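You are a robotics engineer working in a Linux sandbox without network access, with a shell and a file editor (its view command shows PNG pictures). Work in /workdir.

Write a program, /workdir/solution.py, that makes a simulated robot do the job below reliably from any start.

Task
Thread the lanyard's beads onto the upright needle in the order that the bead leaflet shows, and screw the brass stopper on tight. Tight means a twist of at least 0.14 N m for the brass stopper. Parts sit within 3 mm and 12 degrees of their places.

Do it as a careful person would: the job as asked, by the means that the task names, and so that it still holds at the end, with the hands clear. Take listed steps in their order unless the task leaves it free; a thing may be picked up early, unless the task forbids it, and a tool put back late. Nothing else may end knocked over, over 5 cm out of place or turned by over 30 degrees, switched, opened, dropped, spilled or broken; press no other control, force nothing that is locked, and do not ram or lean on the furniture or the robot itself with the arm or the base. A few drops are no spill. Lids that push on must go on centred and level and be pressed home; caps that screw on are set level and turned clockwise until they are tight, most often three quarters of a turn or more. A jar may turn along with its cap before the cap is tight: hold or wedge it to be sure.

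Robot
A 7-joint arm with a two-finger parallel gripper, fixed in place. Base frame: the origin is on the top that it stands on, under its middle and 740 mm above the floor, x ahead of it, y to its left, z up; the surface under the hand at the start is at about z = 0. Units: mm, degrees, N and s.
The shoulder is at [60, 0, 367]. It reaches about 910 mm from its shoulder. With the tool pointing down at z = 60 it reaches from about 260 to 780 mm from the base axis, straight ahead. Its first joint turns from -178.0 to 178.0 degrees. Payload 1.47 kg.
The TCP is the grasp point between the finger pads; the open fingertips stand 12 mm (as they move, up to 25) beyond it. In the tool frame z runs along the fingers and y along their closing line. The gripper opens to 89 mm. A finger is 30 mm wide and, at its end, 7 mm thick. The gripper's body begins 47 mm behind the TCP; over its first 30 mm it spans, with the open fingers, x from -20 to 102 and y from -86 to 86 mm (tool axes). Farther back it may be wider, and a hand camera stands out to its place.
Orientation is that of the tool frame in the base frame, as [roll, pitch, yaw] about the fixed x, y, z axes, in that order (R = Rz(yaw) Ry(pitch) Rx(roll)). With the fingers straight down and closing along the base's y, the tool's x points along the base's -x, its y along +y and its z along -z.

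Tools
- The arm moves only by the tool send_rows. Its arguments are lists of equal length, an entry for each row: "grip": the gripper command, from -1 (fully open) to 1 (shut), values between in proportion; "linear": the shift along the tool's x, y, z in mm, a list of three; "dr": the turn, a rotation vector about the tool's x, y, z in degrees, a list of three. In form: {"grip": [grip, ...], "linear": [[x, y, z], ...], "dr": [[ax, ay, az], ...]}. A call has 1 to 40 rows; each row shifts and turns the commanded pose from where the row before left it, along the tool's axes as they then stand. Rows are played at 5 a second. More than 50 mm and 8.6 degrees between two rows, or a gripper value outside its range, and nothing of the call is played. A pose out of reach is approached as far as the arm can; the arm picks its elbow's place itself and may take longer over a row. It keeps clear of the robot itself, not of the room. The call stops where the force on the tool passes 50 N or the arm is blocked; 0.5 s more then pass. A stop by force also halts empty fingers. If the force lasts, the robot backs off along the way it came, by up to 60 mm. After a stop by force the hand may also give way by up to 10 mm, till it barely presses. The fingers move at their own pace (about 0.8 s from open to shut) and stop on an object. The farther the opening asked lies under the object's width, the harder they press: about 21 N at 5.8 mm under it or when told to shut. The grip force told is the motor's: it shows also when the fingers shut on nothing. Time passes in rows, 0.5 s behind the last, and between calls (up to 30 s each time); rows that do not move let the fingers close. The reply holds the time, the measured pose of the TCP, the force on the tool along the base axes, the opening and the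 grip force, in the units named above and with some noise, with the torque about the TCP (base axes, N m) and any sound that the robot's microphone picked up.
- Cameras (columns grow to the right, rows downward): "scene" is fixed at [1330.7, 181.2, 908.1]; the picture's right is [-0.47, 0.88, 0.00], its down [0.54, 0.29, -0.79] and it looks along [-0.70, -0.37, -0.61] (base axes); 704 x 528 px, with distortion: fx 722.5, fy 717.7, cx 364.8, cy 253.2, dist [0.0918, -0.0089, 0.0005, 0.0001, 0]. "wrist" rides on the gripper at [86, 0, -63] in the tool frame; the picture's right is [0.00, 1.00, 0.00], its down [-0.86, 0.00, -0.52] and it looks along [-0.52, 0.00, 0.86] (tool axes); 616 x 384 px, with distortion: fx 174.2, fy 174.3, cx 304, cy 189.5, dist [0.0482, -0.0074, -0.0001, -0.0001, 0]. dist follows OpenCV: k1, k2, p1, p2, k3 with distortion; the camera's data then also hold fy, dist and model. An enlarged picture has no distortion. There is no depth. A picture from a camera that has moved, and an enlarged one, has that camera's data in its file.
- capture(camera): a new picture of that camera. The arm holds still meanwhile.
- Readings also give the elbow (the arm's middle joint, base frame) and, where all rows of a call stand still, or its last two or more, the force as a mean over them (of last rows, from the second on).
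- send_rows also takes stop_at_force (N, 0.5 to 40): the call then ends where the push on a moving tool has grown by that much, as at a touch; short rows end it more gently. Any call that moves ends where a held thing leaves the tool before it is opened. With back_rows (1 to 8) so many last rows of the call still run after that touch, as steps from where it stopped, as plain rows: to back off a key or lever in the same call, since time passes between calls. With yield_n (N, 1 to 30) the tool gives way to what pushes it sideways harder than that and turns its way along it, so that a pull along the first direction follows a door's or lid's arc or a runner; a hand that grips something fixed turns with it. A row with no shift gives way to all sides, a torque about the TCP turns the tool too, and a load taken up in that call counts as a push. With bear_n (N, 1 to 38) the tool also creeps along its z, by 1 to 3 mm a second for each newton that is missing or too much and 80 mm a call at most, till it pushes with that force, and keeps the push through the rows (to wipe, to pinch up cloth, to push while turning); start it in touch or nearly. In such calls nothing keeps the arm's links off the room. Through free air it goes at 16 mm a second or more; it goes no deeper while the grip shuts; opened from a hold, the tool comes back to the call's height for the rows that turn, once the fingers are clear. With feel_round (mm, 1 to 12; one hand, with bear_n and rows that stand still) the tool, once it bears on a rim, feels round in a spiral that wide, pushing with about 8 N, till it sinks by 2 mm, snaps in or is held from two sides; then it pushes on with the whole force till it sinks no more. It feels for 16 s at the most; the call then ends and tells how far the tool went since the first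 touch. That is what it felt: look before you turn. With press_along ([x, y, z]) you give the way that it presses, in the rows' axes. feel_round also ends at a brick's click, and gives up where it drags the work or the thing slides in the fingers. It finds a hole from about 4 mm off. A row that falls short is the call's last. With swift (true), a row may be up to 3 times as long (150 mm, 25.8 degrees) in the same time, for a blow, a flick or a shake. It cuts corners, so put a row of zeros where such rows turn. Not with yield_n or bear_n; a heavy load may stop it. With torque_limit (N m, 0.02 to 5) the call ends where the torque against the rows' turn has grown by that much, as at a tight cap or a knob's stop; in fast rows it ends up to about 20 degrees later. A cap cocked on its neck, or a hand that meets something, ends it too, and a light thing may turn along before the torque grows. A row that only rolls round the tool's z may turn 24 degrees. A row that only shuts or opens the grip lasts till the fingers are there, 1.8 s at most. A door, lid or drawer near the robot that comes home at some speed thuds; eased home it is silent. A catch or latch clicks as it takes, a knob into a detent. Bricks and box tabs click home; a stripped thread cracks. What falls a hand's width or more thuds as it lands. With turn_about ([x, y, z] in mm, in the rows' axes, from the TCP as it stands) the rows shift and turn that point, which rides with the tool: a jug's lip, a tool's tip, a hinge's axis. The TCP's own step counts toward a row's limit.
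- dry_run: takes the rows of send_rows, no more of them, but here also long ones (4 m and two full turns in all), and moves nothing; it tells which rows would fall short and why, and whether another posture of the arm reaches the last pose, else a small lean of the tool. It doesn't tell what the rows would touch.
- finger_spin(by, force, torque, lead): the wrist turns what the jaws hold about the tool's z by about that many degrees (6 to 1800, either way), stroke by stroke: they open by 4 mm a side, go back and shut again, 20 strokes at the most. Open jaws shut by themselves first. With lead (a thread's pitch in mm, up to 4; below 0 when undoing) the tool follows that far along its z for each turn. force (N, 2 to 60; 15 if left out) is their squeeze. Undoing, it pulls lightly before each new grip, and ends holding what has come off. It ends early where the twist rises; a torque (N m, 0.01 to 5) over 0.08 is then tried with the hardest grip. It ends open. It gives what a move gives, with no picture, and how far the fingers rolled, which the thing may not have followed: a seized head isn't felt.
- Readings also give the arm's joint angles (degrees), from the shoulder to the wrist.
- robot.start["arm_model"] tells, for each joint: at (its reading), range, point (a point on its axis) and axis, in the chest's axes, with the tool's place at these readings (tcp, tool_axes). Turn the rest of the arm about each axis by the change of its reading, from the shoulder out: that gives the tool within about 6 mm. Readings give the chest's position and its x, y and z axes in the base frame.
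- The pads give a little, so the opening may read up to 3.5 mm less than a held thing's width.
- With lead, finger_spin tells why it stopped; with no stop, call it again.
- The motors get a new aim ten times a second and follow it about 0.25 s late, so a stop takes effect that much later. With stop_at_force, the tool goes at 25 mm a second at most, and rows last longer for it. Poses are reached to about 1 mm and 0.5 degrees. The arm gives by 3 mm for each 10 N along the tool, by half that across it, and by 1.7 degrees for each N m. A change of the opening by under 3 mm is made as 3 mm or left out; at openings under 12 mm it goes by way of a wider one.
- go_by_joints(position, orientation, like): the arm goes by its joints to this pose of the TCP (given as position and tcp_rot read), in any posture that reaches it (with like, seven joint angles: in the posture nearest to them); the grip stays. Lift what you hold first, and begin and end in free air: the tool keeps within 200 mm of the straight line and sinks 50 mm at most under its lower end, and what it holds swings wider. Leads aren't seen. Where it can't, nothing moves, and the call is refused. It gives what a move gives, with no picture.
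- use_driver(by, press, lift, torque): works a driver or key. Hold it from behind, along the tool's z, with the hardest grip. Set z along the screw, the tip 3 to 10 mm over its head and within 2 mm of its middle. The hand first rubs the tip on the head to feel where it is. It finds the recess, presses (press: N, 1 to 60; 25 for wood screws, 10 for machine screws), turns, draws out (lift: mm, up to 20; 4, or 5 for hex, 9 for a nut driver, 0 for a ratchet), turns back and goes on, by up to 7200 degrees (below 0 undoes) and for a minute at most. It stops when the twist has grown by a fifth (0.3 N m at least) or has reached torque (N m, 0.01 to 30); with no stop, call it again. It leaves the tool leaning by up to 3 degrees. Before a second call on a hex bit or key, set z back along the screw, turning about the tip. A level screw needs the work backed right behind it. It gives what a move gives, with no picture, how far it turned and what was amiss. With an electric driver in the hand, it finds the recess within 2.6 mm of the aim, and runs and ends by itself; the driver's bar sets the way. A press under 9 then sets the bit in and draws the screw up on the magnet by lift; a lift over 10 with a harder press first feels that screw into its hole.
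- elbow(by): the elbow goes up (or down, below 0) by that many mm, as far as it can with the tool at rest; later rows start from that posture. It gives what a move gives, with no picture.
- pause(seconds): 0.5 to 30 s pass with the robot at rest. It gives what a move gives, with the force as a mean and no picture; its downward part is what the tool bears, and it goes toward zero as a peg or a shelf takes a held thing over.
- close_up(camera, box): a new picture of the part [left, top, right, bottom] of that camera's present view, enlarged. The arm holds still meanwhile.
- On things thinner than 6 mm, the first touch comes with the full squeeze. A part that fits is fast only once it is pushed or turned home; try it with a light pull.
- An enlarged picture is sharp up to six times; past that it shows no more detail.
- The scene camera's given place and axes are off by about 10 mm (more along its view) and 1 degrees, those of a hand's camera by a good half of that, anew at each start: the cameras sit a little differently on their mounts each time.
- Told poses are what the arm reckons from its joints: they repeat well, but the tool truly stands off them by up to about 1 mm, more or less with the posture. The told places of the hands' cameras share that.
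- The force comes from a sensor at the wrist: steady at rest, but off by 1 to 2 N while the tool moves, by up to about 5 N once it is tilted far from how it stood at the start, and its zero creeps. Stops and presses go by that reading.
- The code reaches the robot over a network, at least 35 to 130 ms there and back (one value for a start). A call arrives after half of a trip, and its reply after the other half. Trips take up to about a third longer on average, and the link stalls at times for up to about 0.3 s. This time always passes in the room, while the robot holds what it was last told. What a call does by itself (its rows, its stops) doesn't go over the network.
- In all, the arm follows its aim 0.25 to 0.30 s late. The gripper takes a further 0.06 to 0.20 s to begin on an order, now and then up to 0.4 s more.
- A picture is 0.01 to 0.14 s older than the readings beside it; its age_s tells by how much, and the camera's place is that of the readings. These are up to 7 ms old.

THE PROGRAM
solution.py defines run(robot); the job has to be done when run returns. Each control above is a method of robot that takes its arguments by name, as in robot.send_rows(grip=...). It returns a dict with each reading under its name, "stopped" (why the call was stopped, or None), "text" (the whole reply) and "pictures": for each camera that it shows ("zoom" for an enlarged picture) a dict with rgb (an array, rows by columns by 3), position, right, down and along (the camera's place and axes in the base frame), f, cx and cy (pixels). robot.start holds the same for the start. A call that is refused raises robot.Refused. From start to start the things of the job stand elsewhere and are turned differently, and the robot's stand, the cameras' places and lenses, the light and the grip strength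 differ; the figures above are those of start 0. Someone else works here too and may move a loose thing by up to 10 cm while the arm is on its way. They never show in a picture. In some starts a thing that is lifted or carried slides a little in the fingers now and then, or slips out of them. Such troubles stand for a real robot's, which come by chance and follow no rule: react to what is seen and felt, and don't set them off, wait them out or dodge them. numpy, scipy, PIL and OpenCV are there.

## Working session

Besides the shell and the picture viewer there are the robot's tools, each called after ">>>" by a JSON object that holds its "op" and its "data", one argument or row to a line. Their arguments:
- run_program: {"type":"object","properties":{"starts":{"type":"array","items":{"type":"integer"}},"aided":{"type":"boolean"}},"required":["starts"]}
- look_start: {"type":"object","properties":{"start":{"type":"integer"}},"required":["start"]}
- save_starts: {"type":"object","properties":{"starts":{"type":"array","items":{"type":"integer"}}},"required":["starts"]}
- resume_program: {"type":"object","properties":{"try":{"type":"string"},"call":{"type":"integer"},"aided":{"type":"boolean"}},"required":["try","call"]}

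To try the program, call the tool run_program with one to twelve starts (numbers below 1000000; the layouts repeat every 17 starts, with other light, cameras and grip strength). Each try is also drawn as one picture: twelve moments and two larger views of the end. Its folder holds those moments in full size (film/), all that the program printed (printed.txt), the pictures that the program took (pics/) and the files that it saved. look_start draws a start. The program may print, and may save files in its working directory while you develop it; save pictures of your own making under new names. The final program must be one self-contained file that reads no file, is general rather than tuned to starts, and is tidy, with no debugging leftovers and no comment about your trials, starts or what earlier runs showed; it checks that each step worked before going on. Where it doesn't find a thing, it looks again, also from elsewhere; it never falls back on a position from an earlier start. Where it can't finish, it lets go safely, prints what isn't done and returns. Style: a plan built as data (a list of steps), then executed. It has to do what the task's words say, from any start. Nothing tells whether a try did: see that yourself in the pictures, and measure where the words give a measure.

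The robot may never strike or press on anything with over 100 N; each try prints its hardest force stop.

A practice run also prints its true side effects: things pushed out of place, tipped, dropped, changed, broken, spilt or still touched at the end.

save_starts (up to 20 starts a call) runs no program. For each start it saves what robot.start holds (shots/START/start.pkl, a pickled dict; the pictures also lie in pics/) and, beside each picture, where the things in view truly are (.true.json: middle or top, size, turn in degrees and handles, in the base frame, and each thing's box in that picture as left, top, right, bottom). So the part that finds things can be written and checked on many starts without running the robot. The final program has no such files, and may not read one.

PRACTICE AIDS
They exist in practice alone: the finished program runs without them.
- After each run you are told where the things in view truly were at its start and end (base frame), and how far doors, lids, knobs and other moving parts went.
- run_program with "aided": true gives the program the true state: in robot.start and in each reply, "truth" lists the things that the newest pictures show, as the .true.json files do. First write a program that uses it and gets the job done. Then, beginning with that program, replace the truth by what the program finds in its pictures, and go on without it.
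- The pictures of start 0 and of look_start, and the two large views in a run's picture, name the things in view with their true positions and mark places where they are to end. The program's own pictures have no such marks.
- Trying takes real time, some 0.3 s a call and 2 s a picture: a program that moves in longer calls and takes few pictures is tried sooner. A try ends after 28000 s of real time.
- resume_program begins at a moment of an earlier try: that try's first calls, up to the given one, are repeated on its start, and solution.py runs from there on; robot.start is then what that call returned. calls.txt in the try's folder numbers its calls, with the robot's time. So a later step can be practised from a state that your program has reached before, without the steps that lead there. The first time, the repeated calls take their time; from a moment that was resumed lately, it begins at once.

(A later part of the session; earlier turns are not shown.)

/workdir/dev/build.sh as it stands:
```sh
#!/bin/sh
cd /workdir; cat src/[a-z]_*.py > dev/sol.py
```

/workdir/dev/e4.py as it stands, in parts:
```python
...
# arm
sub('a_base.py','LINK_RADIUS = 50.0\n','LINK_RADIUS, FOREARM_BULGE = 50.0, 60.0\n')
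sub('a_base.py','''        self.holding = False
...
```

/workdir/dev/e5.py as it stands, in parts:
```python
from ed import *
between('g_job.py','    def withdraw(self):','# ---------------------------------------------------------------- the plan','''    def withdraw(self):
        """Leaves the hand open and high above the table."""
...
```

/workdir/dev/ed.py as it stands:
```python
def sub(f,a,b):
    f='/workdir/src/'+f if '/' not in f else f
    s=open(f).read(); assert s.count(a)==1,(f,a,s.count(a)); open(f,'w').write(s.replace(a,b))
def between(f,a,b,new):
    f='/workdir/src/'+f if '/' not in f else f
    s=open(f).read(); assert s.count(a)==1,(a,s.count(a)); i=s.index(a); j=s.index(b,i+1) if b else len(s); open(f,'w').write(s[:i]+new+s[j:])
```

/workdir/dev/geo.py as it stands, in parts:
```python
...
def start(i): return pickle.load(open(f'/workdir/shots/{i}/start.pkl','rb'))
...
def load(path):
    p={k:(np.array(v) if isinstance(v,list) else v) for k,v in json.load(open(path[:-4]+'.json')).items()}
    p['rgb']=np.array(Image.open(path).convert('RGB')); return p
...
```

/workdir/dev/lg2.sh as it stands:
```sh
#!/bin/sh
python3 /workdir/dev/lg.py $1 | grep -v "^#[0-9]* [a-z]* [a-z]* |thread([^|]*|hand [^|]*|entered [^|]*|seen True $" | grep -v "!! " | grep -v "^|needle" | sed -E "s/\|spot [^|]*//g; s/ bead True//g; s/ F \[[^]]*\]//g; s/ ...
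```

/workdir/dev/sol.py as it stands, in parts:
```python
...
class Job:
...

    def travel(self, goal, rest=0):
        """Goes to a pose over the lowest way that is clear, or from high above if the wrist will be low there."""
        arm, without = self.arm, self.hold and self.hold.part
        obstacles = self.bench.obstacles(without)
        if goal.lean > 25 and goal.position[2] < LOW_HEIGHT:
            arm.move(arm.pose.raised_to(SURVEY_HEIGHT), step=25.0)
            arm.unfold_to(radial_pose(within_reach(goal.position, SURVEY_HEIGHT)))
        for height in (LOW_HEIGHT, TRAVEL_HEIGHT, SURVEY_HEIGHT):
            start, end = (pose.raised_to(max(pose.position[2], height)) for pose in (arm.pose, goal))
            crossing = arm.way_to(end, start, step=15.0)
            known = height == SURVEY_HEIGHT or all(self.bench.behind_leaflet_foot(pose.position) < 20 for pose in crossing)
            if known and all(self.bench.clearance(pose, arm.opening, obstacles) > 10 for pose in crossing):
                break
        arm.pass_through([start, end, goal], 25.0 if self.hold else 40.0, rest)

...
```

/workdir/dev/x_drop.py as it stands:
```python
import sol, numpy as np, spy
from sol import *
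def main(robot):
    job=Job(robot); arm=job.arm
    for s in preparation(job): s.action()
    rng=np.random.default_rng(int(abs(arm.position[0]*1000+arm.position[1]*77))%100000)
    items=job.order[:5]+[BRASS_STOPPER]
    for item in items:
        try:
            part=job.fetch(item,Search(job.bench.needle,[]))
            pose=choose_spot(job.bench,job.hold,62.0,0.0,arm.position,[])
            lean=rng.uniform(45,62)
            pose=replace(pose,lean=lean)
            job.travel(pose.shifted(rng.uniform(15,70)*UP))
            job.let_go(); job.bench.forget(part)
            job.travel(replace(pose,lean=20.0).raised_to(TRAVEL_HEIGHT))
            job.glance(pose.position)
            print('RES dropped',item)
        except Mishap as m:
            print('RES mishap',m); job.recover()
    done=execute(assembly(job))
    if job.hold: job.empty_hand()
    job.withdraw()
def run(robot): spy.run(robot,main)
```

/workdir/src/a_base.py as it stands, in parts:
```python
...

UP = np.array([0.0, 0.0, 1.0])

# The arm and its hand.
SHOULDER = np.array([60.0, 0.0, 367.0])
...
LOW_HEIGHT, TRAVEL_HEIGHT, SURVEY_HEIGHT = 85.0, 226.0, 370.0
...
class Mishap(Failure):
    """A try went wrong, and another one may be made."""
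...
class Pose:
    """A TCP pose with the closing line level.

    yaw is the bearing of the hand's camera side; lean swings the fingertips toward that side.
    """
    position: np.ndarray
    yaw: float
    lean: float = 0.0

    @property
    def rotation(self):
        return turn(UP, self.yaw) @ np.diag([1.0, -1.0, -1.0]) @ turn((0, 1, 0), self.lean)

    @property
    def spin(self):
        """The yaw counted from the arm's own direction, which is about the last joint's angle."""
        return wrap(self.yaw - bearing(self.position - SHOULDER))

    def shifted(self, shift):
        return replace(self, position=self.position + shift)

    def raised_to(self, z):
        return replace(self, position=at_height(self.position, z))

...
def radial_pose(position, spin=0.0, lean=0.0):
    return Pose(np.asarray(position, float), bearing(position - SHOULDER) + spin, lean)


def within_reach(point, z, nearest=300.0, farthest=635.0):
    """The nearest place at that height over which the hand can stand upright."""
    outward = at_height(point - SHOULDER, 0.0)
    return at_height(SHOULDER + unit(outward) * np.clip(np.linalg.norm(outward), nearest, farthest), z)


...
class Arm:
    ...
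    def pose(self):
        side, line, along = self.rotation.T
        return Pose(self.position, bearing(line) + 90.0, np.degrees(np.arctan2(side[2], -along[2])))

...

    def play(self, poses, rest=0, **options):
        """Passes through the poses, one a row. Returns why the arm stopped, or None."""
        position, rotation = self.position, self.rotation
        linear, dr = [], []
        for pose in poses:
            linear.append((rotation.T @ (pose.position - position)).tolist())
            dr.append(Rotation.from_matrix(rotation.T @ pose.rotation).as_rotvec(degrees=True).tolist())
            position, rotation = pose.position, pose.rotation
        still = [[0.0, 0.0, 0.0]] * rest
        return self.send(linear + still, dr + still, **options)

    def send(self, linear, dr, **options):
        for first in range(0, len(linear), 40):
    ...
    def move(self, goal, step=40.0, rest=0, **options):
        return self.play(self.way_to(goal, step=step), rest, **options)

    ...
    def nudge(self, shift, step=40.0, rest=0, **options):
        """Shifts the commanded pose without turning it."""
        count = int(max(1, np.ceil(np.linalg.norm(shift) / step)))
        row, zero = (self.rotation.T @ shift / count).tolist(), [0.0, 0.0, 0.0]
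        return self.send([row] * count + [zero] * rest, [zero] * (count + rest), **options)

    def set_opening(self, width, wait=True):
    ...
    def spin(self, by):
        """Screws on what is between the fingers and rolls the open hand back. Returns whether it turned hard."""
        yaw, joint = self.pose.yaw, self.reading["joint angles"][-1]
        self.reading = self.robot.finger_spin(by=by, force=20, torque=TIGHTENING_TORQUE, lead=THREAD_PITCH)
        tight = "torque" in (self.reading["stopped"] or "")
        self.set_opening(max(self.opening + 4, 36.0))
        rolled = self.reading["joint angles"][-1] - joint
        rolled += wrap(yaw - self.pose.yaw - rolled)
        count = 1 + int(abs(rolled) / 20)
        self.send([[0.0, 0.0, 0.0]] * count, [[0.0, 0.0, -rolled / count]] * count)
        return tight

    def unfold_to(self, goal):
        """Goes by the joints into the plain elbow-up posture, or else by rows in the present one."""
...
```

>>> {"op": "run_program", "data": {
  "starts": [139,140,141,142],
  "aided": true
}}

```text
start 139: the program ran to its end; ended at 896 s after 440 calls; force stops 0; side effects: none; picture: runs/021_start139/film.png
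truly, at the start (base frame, mm): disc bead middle [660.0, -429.0, 5.0], turned -107.0 degrees; round bead middle [359.0, -195.0, 9.0], turned -29.0 degrees; barrel bead middle [571.0, -202.0, 10.0], turned -118.0 degrees; hex bead middle [764.0, -307.0, 8.0], turned -143.0 degrees; round bead middle [426.0, -421.0, 9.0], turned 52.0 degrees; hex bead middle [549.0, -370.0, 8.0], turned 94.0 degrees; barrel bead middle [500.0, -226.0, 10.0], turned 89.0 degrees; round bead middle [536.0, -460.0, 9.0], turned -57.0 degrees; disc bead middle [666.0, -118.0, 5.0], turned -34.0 degrees; brass stopper middle [811.0, -356.0, 8.0], turned 9.0 degrees
truly, at the end (base frame, mm): disc bead middle [565.0, -325.0, 157.0], turned -133.0 degrees; round bead middle [565.0, -324.0, 39.0], turned -33.0 degrees; barrel bead middle [565.0, -325.0, 58.0], turned -142.0 degrees; hex bead middle [565.0, -325.0, 75.0], turned 70.0 degrees; round bead middle [565.0, -325.0, 91.0], turned 62.0 degrees; hex bead middle [565.0, -325.0, 108.0], turned 179.0 degrees; barrel bead middle [565.0, -325.0, 125.0], turned 88.0 degrees; round bead middle [564.0, -325.0, 144.0], turned -159.0 degrees; disc bead middle [565.0, -325.0, 25.0], turned -56.0 degrees; brass stopper middle [565.0, -325.0, 170.0], turned -109.0 degrees; bead leaflet middle [572.0, -593.0, 133.0], turned -178.0 degrees

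start 140: the program ran to its end; ended at 961 s after 486 calls; force stops 0; side effects: none; picture: runs/021_start140/film.png
truly, at the start (base frame, mm): disc bead middle [393.0, -736.0, 5.0], turned 94.0 degrees; round bead middle [141.0, -478.0, 9.0], turned 125.0 degrees; barrel bead middle [240.0, -515.0, 10.0], turned 100.0 degrees; hex bead middle [354.0, -496.0, 8.0], turned 92.0 degrees; round bead middle [197.0, -681.0, 9.0], turned -12.0 degrees; hex bead middle [85.0, -538.0, 8.0], turned 48.0 degrees; barrel bead middle [103.0, -603.0, 10.0], turned -39.0 degrees; round bead middle [205.0, -606.0, 9.0], turned 171.0 degrees; disc bead middle [276.0, -741.0, 5.0], turned 113.0 degrees; brass stopper middle [127.0, -365.0, 8.0], turned -42.0 degrees
truly, at the end (base frame, mm): disc bead middle [276.0, -594.0, 25.0], turned 102.0 degrees; round bead middle [275.0, -594.0, 39.0], turned -122.0 degrees; barrel bead middle [277.0, -594.0, 58.0], turned 147.0 degrees; hex bead middle [276.0, -594.0, 75.0], turned -41.0 degrees; round bead middle [276.0, -594.0, 91.0], turned -124.0 degrees; hex bead middle [276.0, -595.0, 108.0], turned 74.0 degrees; barrel bead middle [276.0, -594.0, 125.0], turned -125.0 degrees; round bead middle [276.0, -594.0, 144.0], turned 55.0 degrees; disc bead middle [276.0, -594.0, 157.0], turned 98.0 degrees; brass stopper middle [276.0, -594.0, 170.0], turned 10.0 degrees; bead leaflet middle [66.0, -756.0, 133.0], turned 138.0 degrees

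start 141: the program ran to its end; ended at 218 s after 109 calls; force stops 0; side effects: none; picture: runs/021_start141/film.png
truly, at the start (base frame, mm): disc bead middle [670.0, -247.0, 5.0], turned -31.0 degrees; round bead middle [509.0, -369.0, 9.0], turned 73.0 degrees; barrel bead middle [669.0, -201.0, 10.0], turned -36.0 degrees; hex bead middle [433.0, -210.0, 8.0], turned -75.0 degrees; round bead middle [585.0, -381.0, 9.0], turned 113.0 degrees; hex bead middle [562.0, -236.0, 8.0], turned -47.0 degrees; barrel bead middle [779.0, -92.0, 10.0], turned -113.0 degrees; round bead middle [722.0, -233.0, 9.0], turned -48.0 degrees; disc bead middle [738.0, -289.0, 5.0], turned -55.0 degrees; brass stopper middle [455.0, -293.0, 8.0], turned 132.0 degrees; blue strand middle [255.0, -325.0, 4.0]; orange strand middle [198.0, -325.0, 4.0]; blue cord plug middle [250.0, -199.0, 7.0], turned -180.0 degrees; blue cord plug middle [250.0, -451.0, 7.0], turned 180.0 degrees; orange cord plug middle [193.0, -199.0, 7.0], turned -180.0 degrees; orange cord plug middle [193.0, -451.0, 7.0], turned 180.0 degrees
truly, at the end (base frame, mm): disc bead middle [633.0, -160.0, 5.0], turned -100.0 degrees; round bead middle [493.0, -403.0, 9.0], turned 67.0 degrees; barrel bead middle [669.0, -201.0, 10.0], turned -36.0 degrees; hex bead middle [439.0, -101.0, 10.0], turned -24.0 degrees; round bead middle [585.0, -381.0, 9.0], turned 113.0 degrees; hex bead middle [562.0, -236.0, 8.0], turned -47.0 degrees; barrel bead middle [779.0, -92.0, 10.0], turned -113.0 degrees; round bead middle [722.0, -233.0, 9.0], turned -48.0 degrees; disc bead middle [738.0, -289.0, 5.0], turned -55.0 degrees; brass stopper middle [455.0, -293.0, 8.0], turned 132.0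 degrees; blue cord plug middle [250.0, -199.0, 7.0], turned -180.0 degrees; blue strand middle [255.0, -325.0, 4.0]; orange cord plug middle [193.0, -199.0, 7.0], turned -180.0 degrees; orange strand middle [198.0, -325.0, 4.0]; blue cord plug middle [250.0, -451.0, 7.0], turned 180.0 degrees; orange cord plug middle [193.0, -451.0, 7.0], turned 180.0 degrees

start 142: the program ran to its end; ended at 933 s after 471 calls; force stops 0; side effects: none; picture: runs/021_start142/film.png
truly, at the start (base frame, mm): disc bead middle [586.0, -349.0, 5.0], turned -74.0 degrees; round bead middle [630.0, -274.0, 9.0], turned 177.0 degrees; barrel bead middle [401.0, -278.0, 10.0], turned -123.0 degrees; hex bead middle [687.0, -274.0, 8.0], turned 50.0 degrees; round bead middle [755.0, -180.0, 9.0], turned 164.0 degrees; hex bead middle [583.0, -133.0, 8.0], turned 58.0 degrees; barrel bead middle [664.0, -78.0, 10.0], turned -159.0 degrees; round bead middle [667.0, -14.0, 9.0], turned 42.0 degrees; disc bead middle [733.0, -348.0, 5.0], turned 61.0 degrees; brass stopper middle [665.0, -180.0, 8.0], turned 23.0 degrees; blue strand middle [255.0, -225.0, 4.0]; orange strand middle [198.0, -225.0, 4.0]; blue cord plug middle [250.0, -351.0, 7.0], turned 180.0 degrees; orange cord plug middle [193.0, -351.0, 7.0], turned 180.0 degrees; blue cord plug middle [250.0, -99.0, 7.0], turned -180.0 degrees; orange cord plug middle [193.0, -99.0, 7.0], turned -180.0 degrees
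truly, at the end (base frame, mm): disc bead middle [615.0, -225.0, 157.0], turned -108.0 degrees; round bead middle [614.0, -225.0, 39.0], turned -156.0 degrees; barrel bead middle [616.0, -225.0, 58.0], turned -90.0 degrees; hex bead middle [615.0, -224.0, 75.0], turned 59.0 degrees; round bead middle [614.0, -226.0, 91.0], turned 57.0 degrees; hex bead middle [615.0, -226.0, 108.0], turned 59.0 degrees; barrel bead middle [615.0, -225.0, 125.0], turned 173.0 degrees; round bead middle [615.0, -225.0, 144.0], turned -5.0 degrees; disc bead middle [615.0, -225.0, 25.0], turned 59.0 degrees; brass stopper middle [615.0, -225.0, 170.0], turned 22.0 degrees; bead leaflet middle [604.0, -491.0, 133.0], turned 178.0 degrees
```

```bash
cd /workdir; dev/lg2.sh 021 700
```

```text
===== 021_start139
#70 RES dropped black disc |thread(0,0,0,37) 
#85 RES dropped orange round |thread(0,0,0,34) 
#98 RES dropped blue barrel |shift(30,15,5.0,36) |ex 667,-255 |thread(3,0,0,36) 
#129 RES dropped yellow hex |thread(0,0,0,37) 
#144 RES dropped red round |shift(-20,48,-7.0,38) |ex 670,-256 |thread(0,0,0,38) 
#180 RES dropped brass stopper 
#195 orange round |ex 374,-358 |ex 587,-28 |thread(0,0,0,37)  OK 
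#218 blue barrel |ex 573,-204 |erect(14,-8,-5.5,40) |ex 618,-205 |thread(0,0,0,34)  OK 
#258 yellow hex |ex 736,-55 |erect(155,-8,-5.5,40) |ex 711,-89 |thread(30,0,0,36)  OK 
#313 green hex |shift(-62,-6,-10.0,36) 
#315  green hex: it is not where it was |ex 548,-369 |shift(-77,-15,-10.0,36) |ex 454,-398 |thread(-1,0,0,36)  OK 
#385 black disc |ex 589,-121 |thread(0,0,0,40)  OK 
#404 set the brass stopper on the thread |ex 689,24 |thread(0,0,0,38) |hand [-0.9 -0.3] mis 0.11 |entered 5.7 [-0.6 0.2] p1 
    #433 886.5 finger0  [565.2, -325.4, 194.4] [179.6, 0.1, -132.6] w 31.7  the twist at the wrist rose to the torque asked for r857 |gap -1.6035500640592488 
#440 real 386 s, cpu 50 
===== 021_start140
    #47 63.1 send_r27  [414.3, -558.5, 163.0] [-179.7, -22.1, -57.6] w 0.0   23: the held thing left the tool
#47 RES mishap it slipped out of the fingers |thread(0,0,0,37) 
#65 RES dropped orange round |thread(-20,0,0,34) 
#80 RES dropped blue barrel |thread(3,0,0,36) 
#95 RES dropped yellow hex |thread(90,0,0,37) 
#110 RES dropped red round |thread(0,0,0,38) 
#125 RES dropped brass stopper 
#125 black disc |shift(-10,54,-13.0,40) |ex 423,-474 |thread(0,0,0,40) 
#148  black disc: it is no longer there |ex 351,-529 |thread(-40,0,0,40) |hand [-0.3 -0. ] mis 0.04 |entered 9.0 [-1.5 0.2] p1 |seen False |seen True 
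#172 orange round |ex 395,-393 |thread(0,0,0,37)  OK 
#191 blue barrel |ex 161,-465 |erect(-11,-8,-5.5,40) |ex 170,-502 |thread(0,0,0,34)  OK 
#231 yellow hex |ex 330,-459 |thread(-5,0,0,36)  OK 
#250 red round |ex 501,-516 |shift(0,0,0,40) |ex 486,-504 |erect(-3,-8,-5.5,40) |ex 481,-504 |thread(0,0,0,37)  OK 
#324 orange barrel |thread(100,0,0,34) |hand [-2.3 0.1] mis 0.17 |hand [-2.5 0.2] mis 0.20 
#335  orange barrel: it has shifted in the fingers |ex 132,-554 |thread(0,0,0,34)  OK 
#377 black disc |ex 416,-567 |thread(0,0,0,40)  OK 
#396 set the brass stopper on the thread |ex 487,-346 |shift(-4,0,0,40) |ex 488,-359 |erect(58,-8,-5.5,40) |ex 486,-358 |thread(0,0,0,38) 
    #447 768.8 send_r21  [325.1, -537.7, 192.0] [-179.5, 0.2, -62.5] w 0.0   15: the held thing left the tool
#447  brass stopper: it slipped out of the fingers |ex 353,-506 |thread(-20,0,0,38) |hand [-0.1 0.1] mis 0.13 |entered 6.1 [0.1 0.1] p1 
    #479 951.9 finger0  [275.5, -593.8, 193.9] [-179.7, -0.3, 165.8] w 33.6  the twist at the wrist rose to the torque asked for r856 |gap -1.5506668366581948 
#486 real 425 s, cpu 59 
===== 021_start141
#52 RES dropped black disc |thread(0,0,0,37) 
#69 RES dropped orange round |thread(0,0,0,34) 
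#79 RES mishap a finger came down on something |thread(-15,0,0,36) 
#95 RES dropped yellow hex |thread(130,0,0,37) 
#108 RES mishap a finger came down on something 
#108 Traceback (most recent call last): 
#108  File "/workdir/dev/x_drop.py", line 10, in main 
#108  part=job.fetch(item,Search(job.bench.needle,[])) 
#108  File "/workdir/dev/sol.py", line 1696, in fetch 
#108  fit = self.pick(part, grasp) 
#108  File "/workdir/dev/spy.py", line 39, in w 
#108  try: r=g(self,*a,**k) 
#108  ~^^^^^^^^^^^^^ 
#108  File "/workdir/dev/sol.py", line 1570, in pick 
#108  raise Mishap("a finger came down on something") 
#108 sol.Mishap: a finger came down on something 
#108  
#108 During handling of the above exception, another exception occurred: 
#108  
#108 Traceback (most recent call last): 
#108  File "/workdir/dev/spy.py", line 70, in run 
#108  try: (main or sol.run)(spy) 
#108  ~~~~~~~~~~~~~~~~~^^^^^ 
#108  File "/workdir/dev/x_drop.py", line 20, in main 
#108  print(RES mishap,m); job.recover() 
#108  ~~~~~~~~~~~^^ 
#108  File "/workdir/dev/sol.py", line 1773, in recover 
#108  self.glance(place) 
#108  ~~~~~~~~~~~^^^^^^^ 
#108  File "/workdir/dev/sol.py", line 1470, in glance 
#108  views = self.look_down(place - too_far * heading(self.bench.board.back), spin) 
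#108  File "/workdir/dev/sol.py", line 1313, in look_down 
#108  self.travel(pose, rest=1) 
#108  ~~~~~~~~~~~^^^^^^^^^^^^^^ 
#108  File "/workdir/dev/sol.py", line 1284, in travel 
#108  arm.pass_through([start, end, goal], 25.0 if self.hold else 40.0, rest) 
#108  ~~~~~~~~~~~~~~~~^^^^^^^^^^^^^^^^^^^^^^^^^^^^^^^^^^^^^^^^^^^^^^^^^^^^^^^ 
#108  File "/workdir/dev/sol.py", line 223, in pass_through 
#108  self.play(poses, rest) 
#108  ~~~~~~~~~^^^^^^^^^^^^^ 
#108  File "/workdir/dev/sol.py", line 185, in play 
#108  return self.send(linear + still, dr + still, **options) 
#108  ~~~~~~~~~^^^^^^^^^^^^^^^^^^^^^^^^^^^^^^^^^^^^^^^ 
#108  File "/workdir/dev/sol.py", line 190, in send 
#108  self.reading = self.robot.send_rows(grip=[self.grip] * len(linear[rows]), 
#108  ~~~~~~~~~~~~~~~~~~~~^^^^^^^^^^^^^^^^^^^^^^^^^^^^^^^^^^^^^^ 
#108  linear=linear[rows], dr=dr[rows], **options) 
#108  ^^^^^^^^^^^^^^^^^^^^^^^^^^^^^^^^^^^^^^^^^^^^ 
#108  File "/workdir/dev/spy.py", line 11, in call 
#108  s.n+=1; r=f(**kw) 
#108  ~^^^^^^ 
#108  return self._answer() 
#108  ~~~~~~~~~~~~^^ 
#108  raise Refused(got["refused"]) 
#108 Refused: row 1 steps farther than a row can; nothing moved 
#108 real 81 s, cpu 7 
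===== 021_start142
#54 RES dropped black disc |shift(-59,-6,-10.0,37) |ex 503,-308 |thread(0,0,0,37) 
#85 RES dropped orange round |thread(0,0,0,34) 
#98 RES dropped blue barrel |thread(-16,0,0,36) 
#113 RES dropped yellow hex |shift(0,0,10.0,37) |ex 536,-60 |thread(0,0,0,37) 
#144 RES dropped red round |thread(-90,0,0,38) 
#159 RES dropped brass stopper 
#159 black disc |shift(-10,15,-11.0,40) |ex 468,-209 |thread(0,0,0,40)  OK 
#190 orange round |ex 522,-291 |thread(0,0,0,37)  OK 
#209 blue barrel |ex 528,35 |erect(-17,-8,-5.5,40) |ex 699,145 |thread(0,0,0,34)  OK 
#249 yellow hex |ex 720,68 |erect(-8,-8,-5.5,40) |ex 711,89 |thread(-30,0,0,36)  OK 
#289 red round |ex 609,30 |erect(35,0,-5.5,40) |ex 596,48 |thread(0,0,0,37)  OK 
#374 black disc |ex 631,-43 |thread(0,0,0,40)  OK 
#393 set the brass stopper on the thread |ex 557,135 |erect(0,-8,-5.5,40) |ex 557,132 |erect(6,-8,-5.5,40) |ex 559,136 |thread(0,0,0,38) |hand [0.3 0.4] mis 0.12 |entered 5.9 [-0.4 0.3] p1 
    #464 923.7 finger0  [615.7, -224.8, 194.1] [179.4, -0.4, -136.9] w 32.8  the twist at the wrist rose to the torque asked for r846 |gap -2.1208563887900027 
#471 real 411 s, cpu 53 
```

```bash
cd /workdir; grep -n "finger came" runs/021_start141/log.txt; sed -n '/#72 /,/#81 /p;/#101 /,/Traceback/p' runs/021_start141/log.txt | cut -c1-260; grep "stock" runs/021_start141/log.txt; grep "held" runs/021_start141/log.txt
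```

```text
103:  !! pick Mishap a finger came down on something
104:RES mishap a finger came down on something
139:  !! pick Mishap a finger came down on something
140:RES mishap a finger came down on something
150:    raise Mishap("a finger came down on something")
151:sol.Mishap: a finger came down on something
    #72 100.8 send_r6  [560.7, -295.5, 217.0] [-179.9, -3.3, -31.3] F [0.4, 0.1, -0.2] w 34.0 [-42, 78, 76, 29, 107, -91, -162]  
    #73 102.2 send_r40 {'stop_at_force': 4.0} [566.1, -289.5, 205.7] [-179.8, -3.3, -30.9] F [0.4, -0.5, -0.1] w 34.0 [-42, 81, 86, 29, 97, -93, -161]  
    #74 103.2 send_r8 {'stop_at_force': 4.0} [567.9, -288.0, 201.8] [-179.8, -3.3, -30.3] F [0.4, -0.4, -0.3] w 34.0 [-41, 81, 86, 29, 97, -92, -162]  
    #75 112.0 send_r40 {'stop_at_force': 3.0} [582.8, -265.9, 164.6] [179.7, -3.1, -28.1] F [0.3, -0.3, -0.3] w 34.0 [-38, 86, 91, 29, 90, -91, -161]  
    #76 120.8 send_r40 {'stop_at_force': 3.0} [592.7, -247.3, 127.7] [179.6, -2.8, -26.1] F [0.2, 0.1, 0.0] w 34.0 [-35, 89, 89, 27, 90, -88, -162]  
    #77 129.3 send_r40 {'stop_at_force': 3.0} [602.3, -229.9, 94.9] [179.5, -3.3, -23.9] F [0.1, -0.7, 0.1] w 34.0 [-35, 91, 88, 30, 90, -85, -160]  
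    #78 133.7 send_r40 {'stop_at_force': 3.0} [605.9, -221.4, 79.6] [179.5, -3.4, -23.0] F [0.0, -0.1, 0.1] w 34.0 [-32, 93, 88, 26, 90, -83, -162]  
    #79 136.7 send_r29 {'stop_at_force': 3.0} [607.4, -215.9, 70.2] [179.4, -3.4, -22.2] F [-0.3, -0.3, -0.2] w 34.0 [-32, 93, 86, 27, 90, -82, -162]  
  !! pick Mishap a finger came down on something
RES mishap a finger came down on something
    #80 138.2 send_r13  [605.9, -215.9, 144.2] [-180.0, -2.9, -22.2] F [0.4, 0.0, 0.0] w 34.0 [-33, 87, 88, 29, 92, -89, -162]  
    #81 pic
    #101 172.4 send_r40 {'stop_at_force': 3.0} [540.1, -165.2, 278.2] [178.2, -2.5, 19.2] F [0.3, -0.4, -0.2] w 37.2 [-56, 71, 93, 78, 106, -94, -176]  
    #102 175.6 send_r40 {'stop_at_force': 3.0} [537.5, -168.3, 267.7] [177.3, -3.1, 21.3] F [-0.2, -0.6, -0.3] w 37.2 [-58, 74, 95, 82, 102, -94, -176]  
    #103 177.2 send_r40 {'stop_at_force': 3.0} [536.6, -169.5, 263.8] [176.6, -3.3, 21.8] F [0.0, -0.5, 0.0] w 37.2 [-58, 75, 96, 84, 101, -95, -175]  
    #104 185.8 send_r40 {'stop_at_force': 3.0} [520.2, -178.7, 232.1] [174.3, -4.1, 26.5] F [-0.1, -0.1, -0.2] w 37.2 [-64, 81, 99, 95, 94, -94, -175]  
    #105 194.8 send_r40 {'stop_at_force': 3.0} [503.9, -184.8, 202.7] [170.9, -3.9, 30.9] F [0.2, -0.5, -0.3] w 37.2 [-70, 80, 95, 104, 92, -89, -175]  
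    #106 198.8 send_r40 {'stop_at_force': 3.0} [495.8, -190.6, 192.2] [169.7, -3.3, 31.9] F [0.2, -0.6, -0.3] w 37.2 [-71, 87, 98, 107, 85, -94, -176]  
    #107 209.0 send_r40 {'stop_at_force': 3.0} [474.8, -212.3, 165.2] [166.6, -2.8, 34.2] F [0.6, -0.5, -0.3] w 37.2 [-78, 76, 88, 115, 88, -81, -175]  
    #108 217.7 send_r34 {'stop_at_force': 3.0} [460.9, -232.5, 147.3] [163.7, -2.1, 36.4] F [0.1, -0.4, -0.4] w 37.2 [-80, 63, 79, 120, 91, -66, -175]  
  !! pick Mishap a finger came down on something
RES mishap a finger came down on something
Traceback (most recent call last):
```

```bash
cd /workdir; sed -n '/#36 /,/#72 /p' runs/021_start141/log.txt | grep -v pic | cut -c1-200; python3 - <<'EOF'
import pickle
s=pickle.load(open('/workdir/shots/0/start.pkl','rb'))
print(s['arm_model']['range'])
EOF
```

```text
  >> size blue [ 669. -201.] ('blue', [(0.11, 'barrel'), (0.53, 'round')])
  >> size yellowish [ 433. -210.] ('yellow', [(0.12, 'hex'), (0.36, 'stopper')])
    #38 45.1 send_r6  [620.2, -170.9, 299.7] [179.9, 0.2, -61.8] F [0.2, -0.1, 0.2] w 88.8 [-14, 24, -3, 90, 2, 66, 44]  
  >> size reddish [780. -91.] ('orange', [(0.09, 'barrel'), (0.54, 'round')])
  >> stock [('orange round bead', [509.0, -369.0]), ('red round bead', [585.0, -381.0]), ('green hex bead', [562.0, -235.0]), ('brass stopper', [455.0, -292.0]), ('blue barrel bead', [669.0, -201.0]),
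  >> grasp ('thread', 'spin 80 lean 0 off 0.0 open 40')
    #40 49.7 send_r19  [670.5, -246.0, 71.7] [-180.0, 0.0, 58.2] F [0.1, -0.4, 0.0] w 39.7 [-33, 58, 16, 74, -17, 50, -71]  
    #42 50.8 send_r1  [670.1, -247.9, 61.7] [-180.0, 0.0, 58.1] F [0.4, 0.0, 0.2] w 39.7 [-33, 59, 15, 74, -17, 50, -71]  
    #43 52.8 send_r7 {'stop_at_force': 4.0} [670.5, -247.7, 29.2] [180.0, 0.0, 57.7] F [0.5, 0.2, 0.0] w 39.7 [-32, 63, 14, 72, -18, 47, -71]  
    #44 54.7 send_r9 {'stop_at_force': 3.0} [670.7, -248.0, 24.2] [180.0, 0.0, 57.7] F [0.1, -0.1, 0.2] w 39.7 [-32, 64, 14, 71, -18, 47, -71] stopped in row 7: the force on the tool changed by as muc
    #45 55.7 send_r2  [669.9, -247.5, 26.0] [-180.0, 0.0, 58.2] F [0.3, -0.1, -0.4] w 39.7 [-32, 63, 14, 72, -18, 47, -71]  
    #46 57.3 send_r3  [669.9, -247.4, 26.0] [-180.0, 0.0, 58.2] F [0.3, -0.1, -0.1] w 23.9 [-32, 63, 14, 72, -18, 47, -71]  
  >> held [ 0.02  0.   21.01] table -0.5
    #47 61.7 send_r19  [581.1, -143.9, 89.8] [179.9, -59.3, -15.1] F [0.1, -0.4, -0.6] w 23.9 [-61, 73, 48, 135, 5, -70, -53]  
    #48 63.3 send_r3  [581.1, -143.9, 89.7] [179.9, -59.3, -15.1] F [0.0, -0.6, -0.4] w 37.2 [-61, 73, 48, 135, 5, -70, -53]  
    #49 65.8 send_r8  [582.4, -143.5, 227.0] [-179.8, -20.2, -15.5] F [0.1, -0.1, -0.2] w 37.2 [-53, 44, 62, 96, 124, -51, -137]  
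    #50 67.3 send_r7  [583.2, -143.1, 346.9] [179.8, -3.1, -15.3] F [0.4, -0.3, 0.1] w 37.2 [-27, 58, 50, 35, 138, -95, -166]  
RES dropped black disc bead
  >> grasp ('thread', 'spin 0 lean 0 off 0.0 open 37')
    #53 70.7 send_r12  [509.8, -357.3, 97.7] [-179.7, -0.1, -38.5] F [0.2, -0.2, -0.5] w 37.2 [-47, 85, 55, 26, 124, -80, -167]  
    #55 72.0 send_r1  [508.5, -359.4, 86.1] [-179.7, -0.2, -39.0] F [0.4, 0.0, 0.0] w 37.2 [-49, 88, 66, 27, 112, -81, -164]  
    #56 73.6 send_r12 {'stop_at_force': 4.0} [506.8, -361.0, 66.8] [-179.6, -0.3, -39.0] F [0.5, -0.2, -0.2] w 37.2 [-48, 92, 76, 24, 102, -82, -165]  
    #57 82.2 send_r40 {'stop_at_force': 3.0} [502.6, -363.0, 26.3] [179.9, -0.9, -39.4] F [0.3, -0.3, -0.1] w 37.2 [-50, 98, 86, 28, 90, -81, -163]  
    #58 83.2 send_r1 {'stop_at_force': 3.0} [502.2, -363.0, 25.2] [179.9, -0.9, -39.4] F [0.3, -0.1, -0.3] w 37.2 [-50, 98, 86, 27, 90, -80, -163]  
    #59 83.9 send_r2  [502.3, -363.0, 25.3] [179.9, -0.9, -39.4] F [0.3, 0.1, -0.2] w 37.2 [-50, 98, 86, 27, 90, -80, -163]  
    #60 85.7 send_r3  [502.3, -363.0, 25.6] [179.9, -0.9, -39.4] F [0.5, -0.1, 0.9] w 20.8 [-50, 98, 86, 27, 90, -80, -163]  
  >> held [ 9.02  0.   16.34] table 0.37
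    #61 88.1 send_r14  [501.4, -360.8, 234.9] [179.6, -1.4, -39.4] F [0.2, -0.1, 0.0] w 20.8 [-52, 76, 79, 32, 105, -95, -161]  
    #63 89.0 send_r6  [498.0, -361.6, 247.1] [-179.9, -1.5, -39.4] F [0.2, -0.5, -0.2] w 20.8 [-52, 76, 80, 32, 106, -96, -162]  
    #64 91.7 send_r10  [471.8, -382.2, 75.5] [-180.0, -59.3, -43.0] F [0.0, -0.5, 0.0] w 20.8 [-90, 79, 51, 129, 5, -68, -59]  
    #65 93.3 send_r3  [471.8, -382.1, 75.4] [-180.0, -59.3, -43.0] F [0.3, -0.6, 0.1] w 34.0 [-90, 79, 51, 129, 5, -68, -59]  
    #66 96.0 send_r10  [471.9, -381.5, 226.0] [179.7, -20.1, -43.0] F [0.5, -0.3, 0.1] w 34.0 [-80, 52, 67, 90, 116, -57, -135]  
    #67 97.6 send_r7  [469.9, -380.3, 334.3] [-180.0, -5.4, -42.7] F [0.2, -0.4, 0.0] w 34.0 [-51, 64, 56, 25, 130, -96, -168]  
RES dropped orange round bead
  >> grasp ('thread', 'spin 0 lean 0 off 0.0 open 34')
    #70 99.8 send_r13  [555.7, -302.7, 227.2] [-179.8, -3.6, -31.9] F [0.3, -0.2, 0.1] w 34.0 [-43, 76, 75, 29, 108, -91, -163]  
    #72 100.8 send_r6  [560.7, -295.5, 217.0] [-179.9, -3.3, -31.3] F [0.4, 0.1, -0.2] w 34.0 [-42, 78, 76, 29, 107, -91, -162]  
[[-175.0, 175.0], [-116.0, 118.0], [-175.0, 175.0], [-3.0, 181.0], [-175.0, 175.0], [-95.0, 178.0], [-175.0, 175.0]]
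```

```bash
cd /workdir; cat > dev/jq.py <<'EOF'
import re,glob,sys,numpy as np
for d in sorted(glob.glob('/workdir/runs/'+sys.argv[1]+'*')):
    rows=[]
    for l in open(d+'/log.txt'):
        m=re.match(r'\s+#(\d+) \S+ (\S+) .*?(\[[-\d., ]+\]) (\[[-\d., ]+\]) F .* w \S+ (\[[-\d, ]+\])',l)
        if m: rows.append((int(m.group(1)),m.group(2),eval(m.group(3)),eval(m.group(4)),eval(m.group(5))))
    Q=np.array([r[4] for r in rows])
    print(d[-12:],'max|q3|',abs(Q[:,2]).max(),'max|q5|',abs(Q[:,4]).max(),'q6',Q[:,5].min(),Q[:,5].max(),'|q7|',abs(Q[:,6]).max(), 'n odd',((abs(Q[:,2])>40)|(abs(Q[:,4])>60)).sum())
    if len(sys.argv)>2:
        last=None
        for r in rows:
            if (abs(r[4][2])>int(sys.argv[2]) or abs(r[4][4])>60 or abs(r[3][1])>45) and (last is None or abs(np.array(r[4])-last).max()>8): print('   ',r[0],r[1],np.round(r[2]).astype(int),np.round(r[3]).astype(int),r[4]); last=np.array(r[4])
EOF
python3 dev/jq.py 019; python3 dev/jq.py 017; python3 dev/jq.py 021_start142 40;  python3 dev/jq.py 021_start139 40
```

```text
019_start119 max|q3| 45 max|q5| 30 q6 4 84 |q7| 161 n odd 4
019_start122 max|q3| 42 max|q5| 32 q6 -38 85 |q7| 162 n odd 2
019_start123 max|q3| 47 max|q5| 39 q6 -56 100 |q7| 161 n odd 4
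019_start127 max|q3| 19 max|q5| 32 q6 6 90 |q7| 110 n odd 0
019_start130 max|q3| 25 max|q5| 31 q6 -14 76 |q7| 159 n odd 0
019_start132 max|q3| 24 max|q5| 33 q6 3 78 |q7| 161 n odd 0
019_start133 max|q3| 43 max|q5| 30 q6 -2 84 |q7| 148 n odd 2
019_start135 max|q3| 126 max|q5| 104 q6 -3 76 |q7| 152 n odd 41
017_start120 max|q3| 120 max|q5| 85 q6 8 120 |q7| 175 n odd 23
017_start121 max|q3| 110 max|q5| 88 q6 15 116 |q7| 176 n odd 21
017_start122 max|q3| 22 max|q5| 26 q6 4 85 |q7| 107 n odd 0
017_start124 max|q3| 107 max|q5| 85 q6 13 114 |q7| 176 n odd 21
017_start125 max|q3| 119 max|q5| 89 q6 -78 119 |q7| 176 n odd 16
017_start126 max|q3| 29 max|q5| 33 q6 -4 78 |q7| 156 n odd 0
017_start127 max|q3| 20 max|q5| 32 q6 14 83 |q7| 110 n odd 0
017_start128 max|q3| 43 max|q5| 30 q6 3 81 |q7| 163 n odd 3
017_start129 max|q3| 117 max|q5| 92 q6 0 117 |q7| 176 n odd 22
017_start131 max|q3| 138 max|q5| 90 q6 -5 138 |q7| 175 n odd 18
017_start132 max|q3| 48 max|q5| 54 q6 0 78 |q7| 129 n odd 22
017_start133 max|q3| 39 max|q5| 33 q6 -2 84 |q7| 150 n odd 0
021_start142 max|q3| 41 max|q5| 31 q6 -82 101 |q7| 166 n odd 2
    49 send_r15 [561 -41  52] [-180  -45   -5] [-6, 48, 1, 141, 0, -55, -1]
    80 send_r14 [ 504 -279   80] [180 -51 -32] [-33, 47, 1, 140, 0, -58, -1]
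    93 send_r20 [563  26  86] [180 -54   3] [-2, 49, 6, 143, 2, -66, -5]
    108 send_r15 [700  60  55] [180 -52   5] [7, 58, -1, 114, 0, -43, 1]
    139 send_r15 [601  50  52] [-180  -50    5] [5, 53, 0, 133, 0, -56, -1]
    154 send_r14 [571 117  78] [-180  -45   13] [11, 43, 2, 140, 0, -49, -1]
    225 send_r15 [688 143  51] [-180  -62   12] [13, 66, 0, 110, 0, -58, 0]
    409 send_r15 [547 134  51] [-180  -62   15] [14, 64, 2, 135, 0, -81, -2]
    459 finger0 [ 615 -225  193] [180   1 153] [10, 40, -41, 94, 31, 56, 166]
021_start139 max|q3| 42 max|q5| 36 q6 -81 90 |q7| 162 n odd 4
    65 send_r15 [ 547 -111   47] [-180  -62  -13] [-14, 64, 1, 135, 0, -81, -1]
    80 send_r14 [564 -25  84] [-180  -56   -3] [-4, 51, 1, 142, 0, -69, -1]
    93 send_r13 [ 611 -203   93] [180 -47 -20] [-29, 46, 11, 129, 7, -42, -12]
    124 send_r14 [662 -28  67] [-180  -56   -3] [-4, 57, 1, 122, 0, -56, 0]
    139 send_r14 [ 427 -405   79] [179 -60 -47] [-47, 56, -1, 133, 0, -70, 1]
    147 send_r13 [ 802 -348   76] [180 -48 -45] [-8, 80, -30, 58, -6, 3, 48]
    151 send_r8 [ 802 -346   28] [180 -48 -45] [-10, 89, -32, 49, -5, 5, 50]
    154 send_r14 [ 802 -346  370] [-180  -48  -46] [-8, 48, -24, 65, -7, 26, 33]
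    156 send_r15 [ 656 -250   55] [180 -48 -23] [-23, 56, 0, 113, 0, -37, 0]
    175 send_r15 [664  24  50] [180 -53   2] [3, 58, 0, 121, 0, -51, 0]
    234 send_r15 [ 609 -202   51] [-180  -62  -20] [-21, 64, 1, 121, 0, -68, -1]
    274 send_r15 [701 -86  51] [-180  -62   -8] [-8, 67, 1, 109, 0, -58, 0]
    421 finger0 [ 565 -325  192] [-180    0  147] [0, 41, -42, 93, 31, 58, 162]
```

```bash
cd /workdir; python3 dev/jq.py 019_start135 40 | head -30; python3 dev/jq.py 017_start132 40 | head -20;  python3 dev/jq.py 019_start123 40 | head
```

```text
019_start135 max|q3| 126 max|q5| 104 q6 -3 76 |q7| 152 n odd 41
    140 send_r15 [ 364 -277  226] [-180    0  -57] [-84, -3, 41, 138, 3, 45, 12]
    160 send_r6 [ 366 -275  166] [180   0 -57] [-86, 7, 43, 141, -9, 34, 22]
    162 send_r7 [ 372 -288  226] [-180    0  -57] [-86, 0, 44, 135, 0, 45, 14]
    171 send_r24 [ 454 -290  226] [180   0 -48] [-78, 15, 44, 121, -14, 49, 21]
    172 send_r9 [ 454 -290  370] [-180    0  -36] [-80, 3, 44, 107, -2, 70, 2]
    177 send_r9 [ 529 -150  226] [-180    0  -18] [-68, 18, 53, 120, -19, 51, 14]
    199 send_r12 [ 164 -206   73] [180   0 -53] [19, -28, -106, 168, -81, 27, 45]
    202 send_r7 [ 165 -205   29] [-180    0  -53] [35, -40, -125, 162, -101, 32, 59]
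    206 send_r21 [ 365 -275  226] [180   0 -57] [35, -10, -76, 137, -14, 46, 25]
    208 send_r3 [ 365 -275  203] [-180    0  -57] [49, -5, -91, 139, -8, 41, 21]
    210 send_r5 [ 365 -275  193] [-180    0  -57] [58, -8, -100, 140, -12, 39, 24]
    211 finger0 [ 365 -275  192] [-179    0  -58] [52, -21, -94, 139, -31, 44, 39]
    214 send_r4 [ 365 -275  227] [-180    0  -57] [43, -22, -83, 136, -28, 50, 37]
    217 send_r2 [ 364 -275  195] [180   0 -57] [51, -19, -94, 139, -29, 44, 37]
    218 finger0 [ 366 -276  193] [180   0 172] [69, -6, -111, 139, -8, 40, 152]
    220 send_r7 [ 366 -275  193] [180   1 -57] [53, -30, -94, 136, -41, 50, 45]
    223 finger0 [ 365 -275  193] [-179   -1  -15] [51, -33, -92, 137, -44, 50, 5]
    225 send_r3 [ 366 -275  193] [-179    0  -57] [52, -23, -94, 138, -32, 44, 39]
    226 send_r4 [ 364 -276  226] [-180    0  -57] [43, -23, -83, 136, -30, 50, 38]
    229 send_r2 [ 365 -275  301] [-180    0  -57] [33, -28, -68, 130, -29, 64, 38]
017_start132 max|q3| 48 max|q5| 54 q6 0 78 |q7| 129 n odd 22
    79 send_r9 [435  49 226] [-180    0    8] [55, -13, -48, 144, -13, 45, 10]
    332 send_r22 [347 551  73] [ 180    0 -178] [30, 60, 43, 86, -48, 54, -94]
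    350 send_r14 [327 494 370] [180   0  62] [27, 21, 42, 88, -15, 76, 9]
    353 send_r9 [197 580 226] [-180    0   76] [43, 37, 43, 92, -28, 61, 17]
    425 send_r14 [323 495 370] [180   0  62] [25, 22, 46, 88, -16, 76, 11]
    428 send_r9 [196 580 227] [-180    0   77] [43, 38, 44, 92, -28, 62, 17]
    450 send_r14 [327 495 371] [-180    0   62] [26, 23, 45, 87, -16, 77, 10]
    453 send_r9 [197 580 226] [-180    0   77] [43, 37, 43, 93, -28, 61, 17]
    457 send_r22 [347 552  73] [ 180    0 -178] [28, 63, 48, 85, -52, 56, -92]
    475 send_r7 [347 549 300] [180   0  63] [33, 38, 43, 78, -26, 74, 14]
019_start123 max|q3| 47 max|q5| 39 q6 -56 100 |q7| 161 n odd 4
    195 go_by_0 [ 388 -724  370] [-180  -60  -76] [-47, 40, -25, 87, -13, -3, 31]
    196 send_r10 [ 389 -724   71] [-180  -60  -76] [-44, 82, -35, 72, 5, -24, 38]
    199 send_r7 [ 389 -725   29] [179 -60 -75] [-46, 91, -36, 63, 8, -23, 38]
    203 send_r14 [ 390 -724  369] [179 -60 -75] [-46, 41, -26, 87, -8, -3, 27]
    204 go_by_0 [ 407 -546  370] [180 -60 -58] [-54, 13, -4, 127, -2, -21, 2]
    205 send_r15 [ 406 -546   53] [-180  -60  -57] [-57, 65, -1, 110, -1, -55, 1]
    242 finger0 [ 276 -593  194] [180   0 110] [-40, 48, -44, 82, 35, 64, 161]
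```

```bash
cd /workdir/dev; cat > e1.py <<'EOF'
from ed import *
sub('a_base.py','''        for pose in poses:
            linear.append((rotation.T @ (pose.position - position)).tolist())
            dr.append(Rotation.from_matrix(rotation.T @ pose.rotation).as_rotvec(degrees=True).tolist())
            position, rotation = pose.position, pose.rotation
        still = [[0.0, 0.0, 0.0]] * rest
        return self.send(linear + still, dr + still, **options)
''','''        for pose in poses:
            swing = Rotation.from_matrix(rotation.T @ pose.rotation).as_rotvec(degrees=True)
            count = 1 + int(np.linalg.norm(swing) / 8.5)
            linear += [(rotation.T @ (pose.position - position)).tolist()] + [STILL] * (count - 1)
            dr += [(swing / count).tolist()] * count
            position, rotation = pose.position, pose.rotation
        return self.send(linear + [STILL] * rest, dr + [STILL] * rest, **options)
''')
sub('a_base.py','''        row, zero = (self.rotation.T @ shift / count).tolist(), [0.0, 0.0, 0.0]
        return self.send([row] * count + [zero] * rest, [zero] * (count + rest), **options)
''','''        row = (self.rotation.T @ shift / count).tolist()
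        return self.send([row] * count + [STILL] * rest, [STILL] * (count + rest), **options)
''')
sub('a_base.py','''        self.send([[0.0, 0.0, 0.0]] * count, [[0.0, 0.0, -rolled / count]] * count)''','''        self.send([STILL] * count, [[0.0, 0.0, -rolled / count]] * count)''')
sub('a_base.py','''UP = np.array([0.0, 0.0, 1.0])
''','''UP = np.array([0.0, 0.0, 1.0])
STILL = [0.0, 0.0, 0.0]
''')
sub('a_base.py','''    def play(self, poses, rest=0, **options):''','''    @property
    def twisted(self):
        """Whether the arm has strayed far from the plain elbow-up posture."""
        joints = self.reading["joint angles"]
        return abs(joints[2]) > 52 or abs(joints[4]) > 70

    def play(self, poses, rest=0, **options):''')
between('g_job.py','    def travel(self, goal, rest=0):','        for height in (LOW','''    def travel(self, goal, rest=0):
        """Goes to a pose over the lowest way that is clear.

        The arm first takes its plain posture high above if it is twisted, or if the wrist is going to be low.
        """
        arm, without = self.arm, self.hold and self.hold.part
        obstacles = self.bench.obstacles(without)
        if arm.twisted or goal.lean > 25 and goal.position[2] < LOW_HEIGHT:
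            arm.move(arm.pose.raised_to(SURVEY_HEIGHT), step=25.0)
            arm.unfold_to(radial_pose(within_reach(goal.position, SURVEY_HEIGHT)))
''')
sub('g_job.py','''25.0 if self.hold else 40.0, rest)
''','''25.0 if self.hold else 40.0, rest)
        if np.linalg.norm(arm.position - goal.position) > 8:
            raise Mishap("the arm fell short of its goal")
''')
EOF
python3 e1.py; sh build.sh
python3 - <<'EOF'
# how far from goal do travels end? use last logged rows: not available; just import check
import sol
EOF
sed -i 's/rng.uniform(15,70)/rng.uniform(15,55)/' x_drop.py
```

```text
(no output)
```

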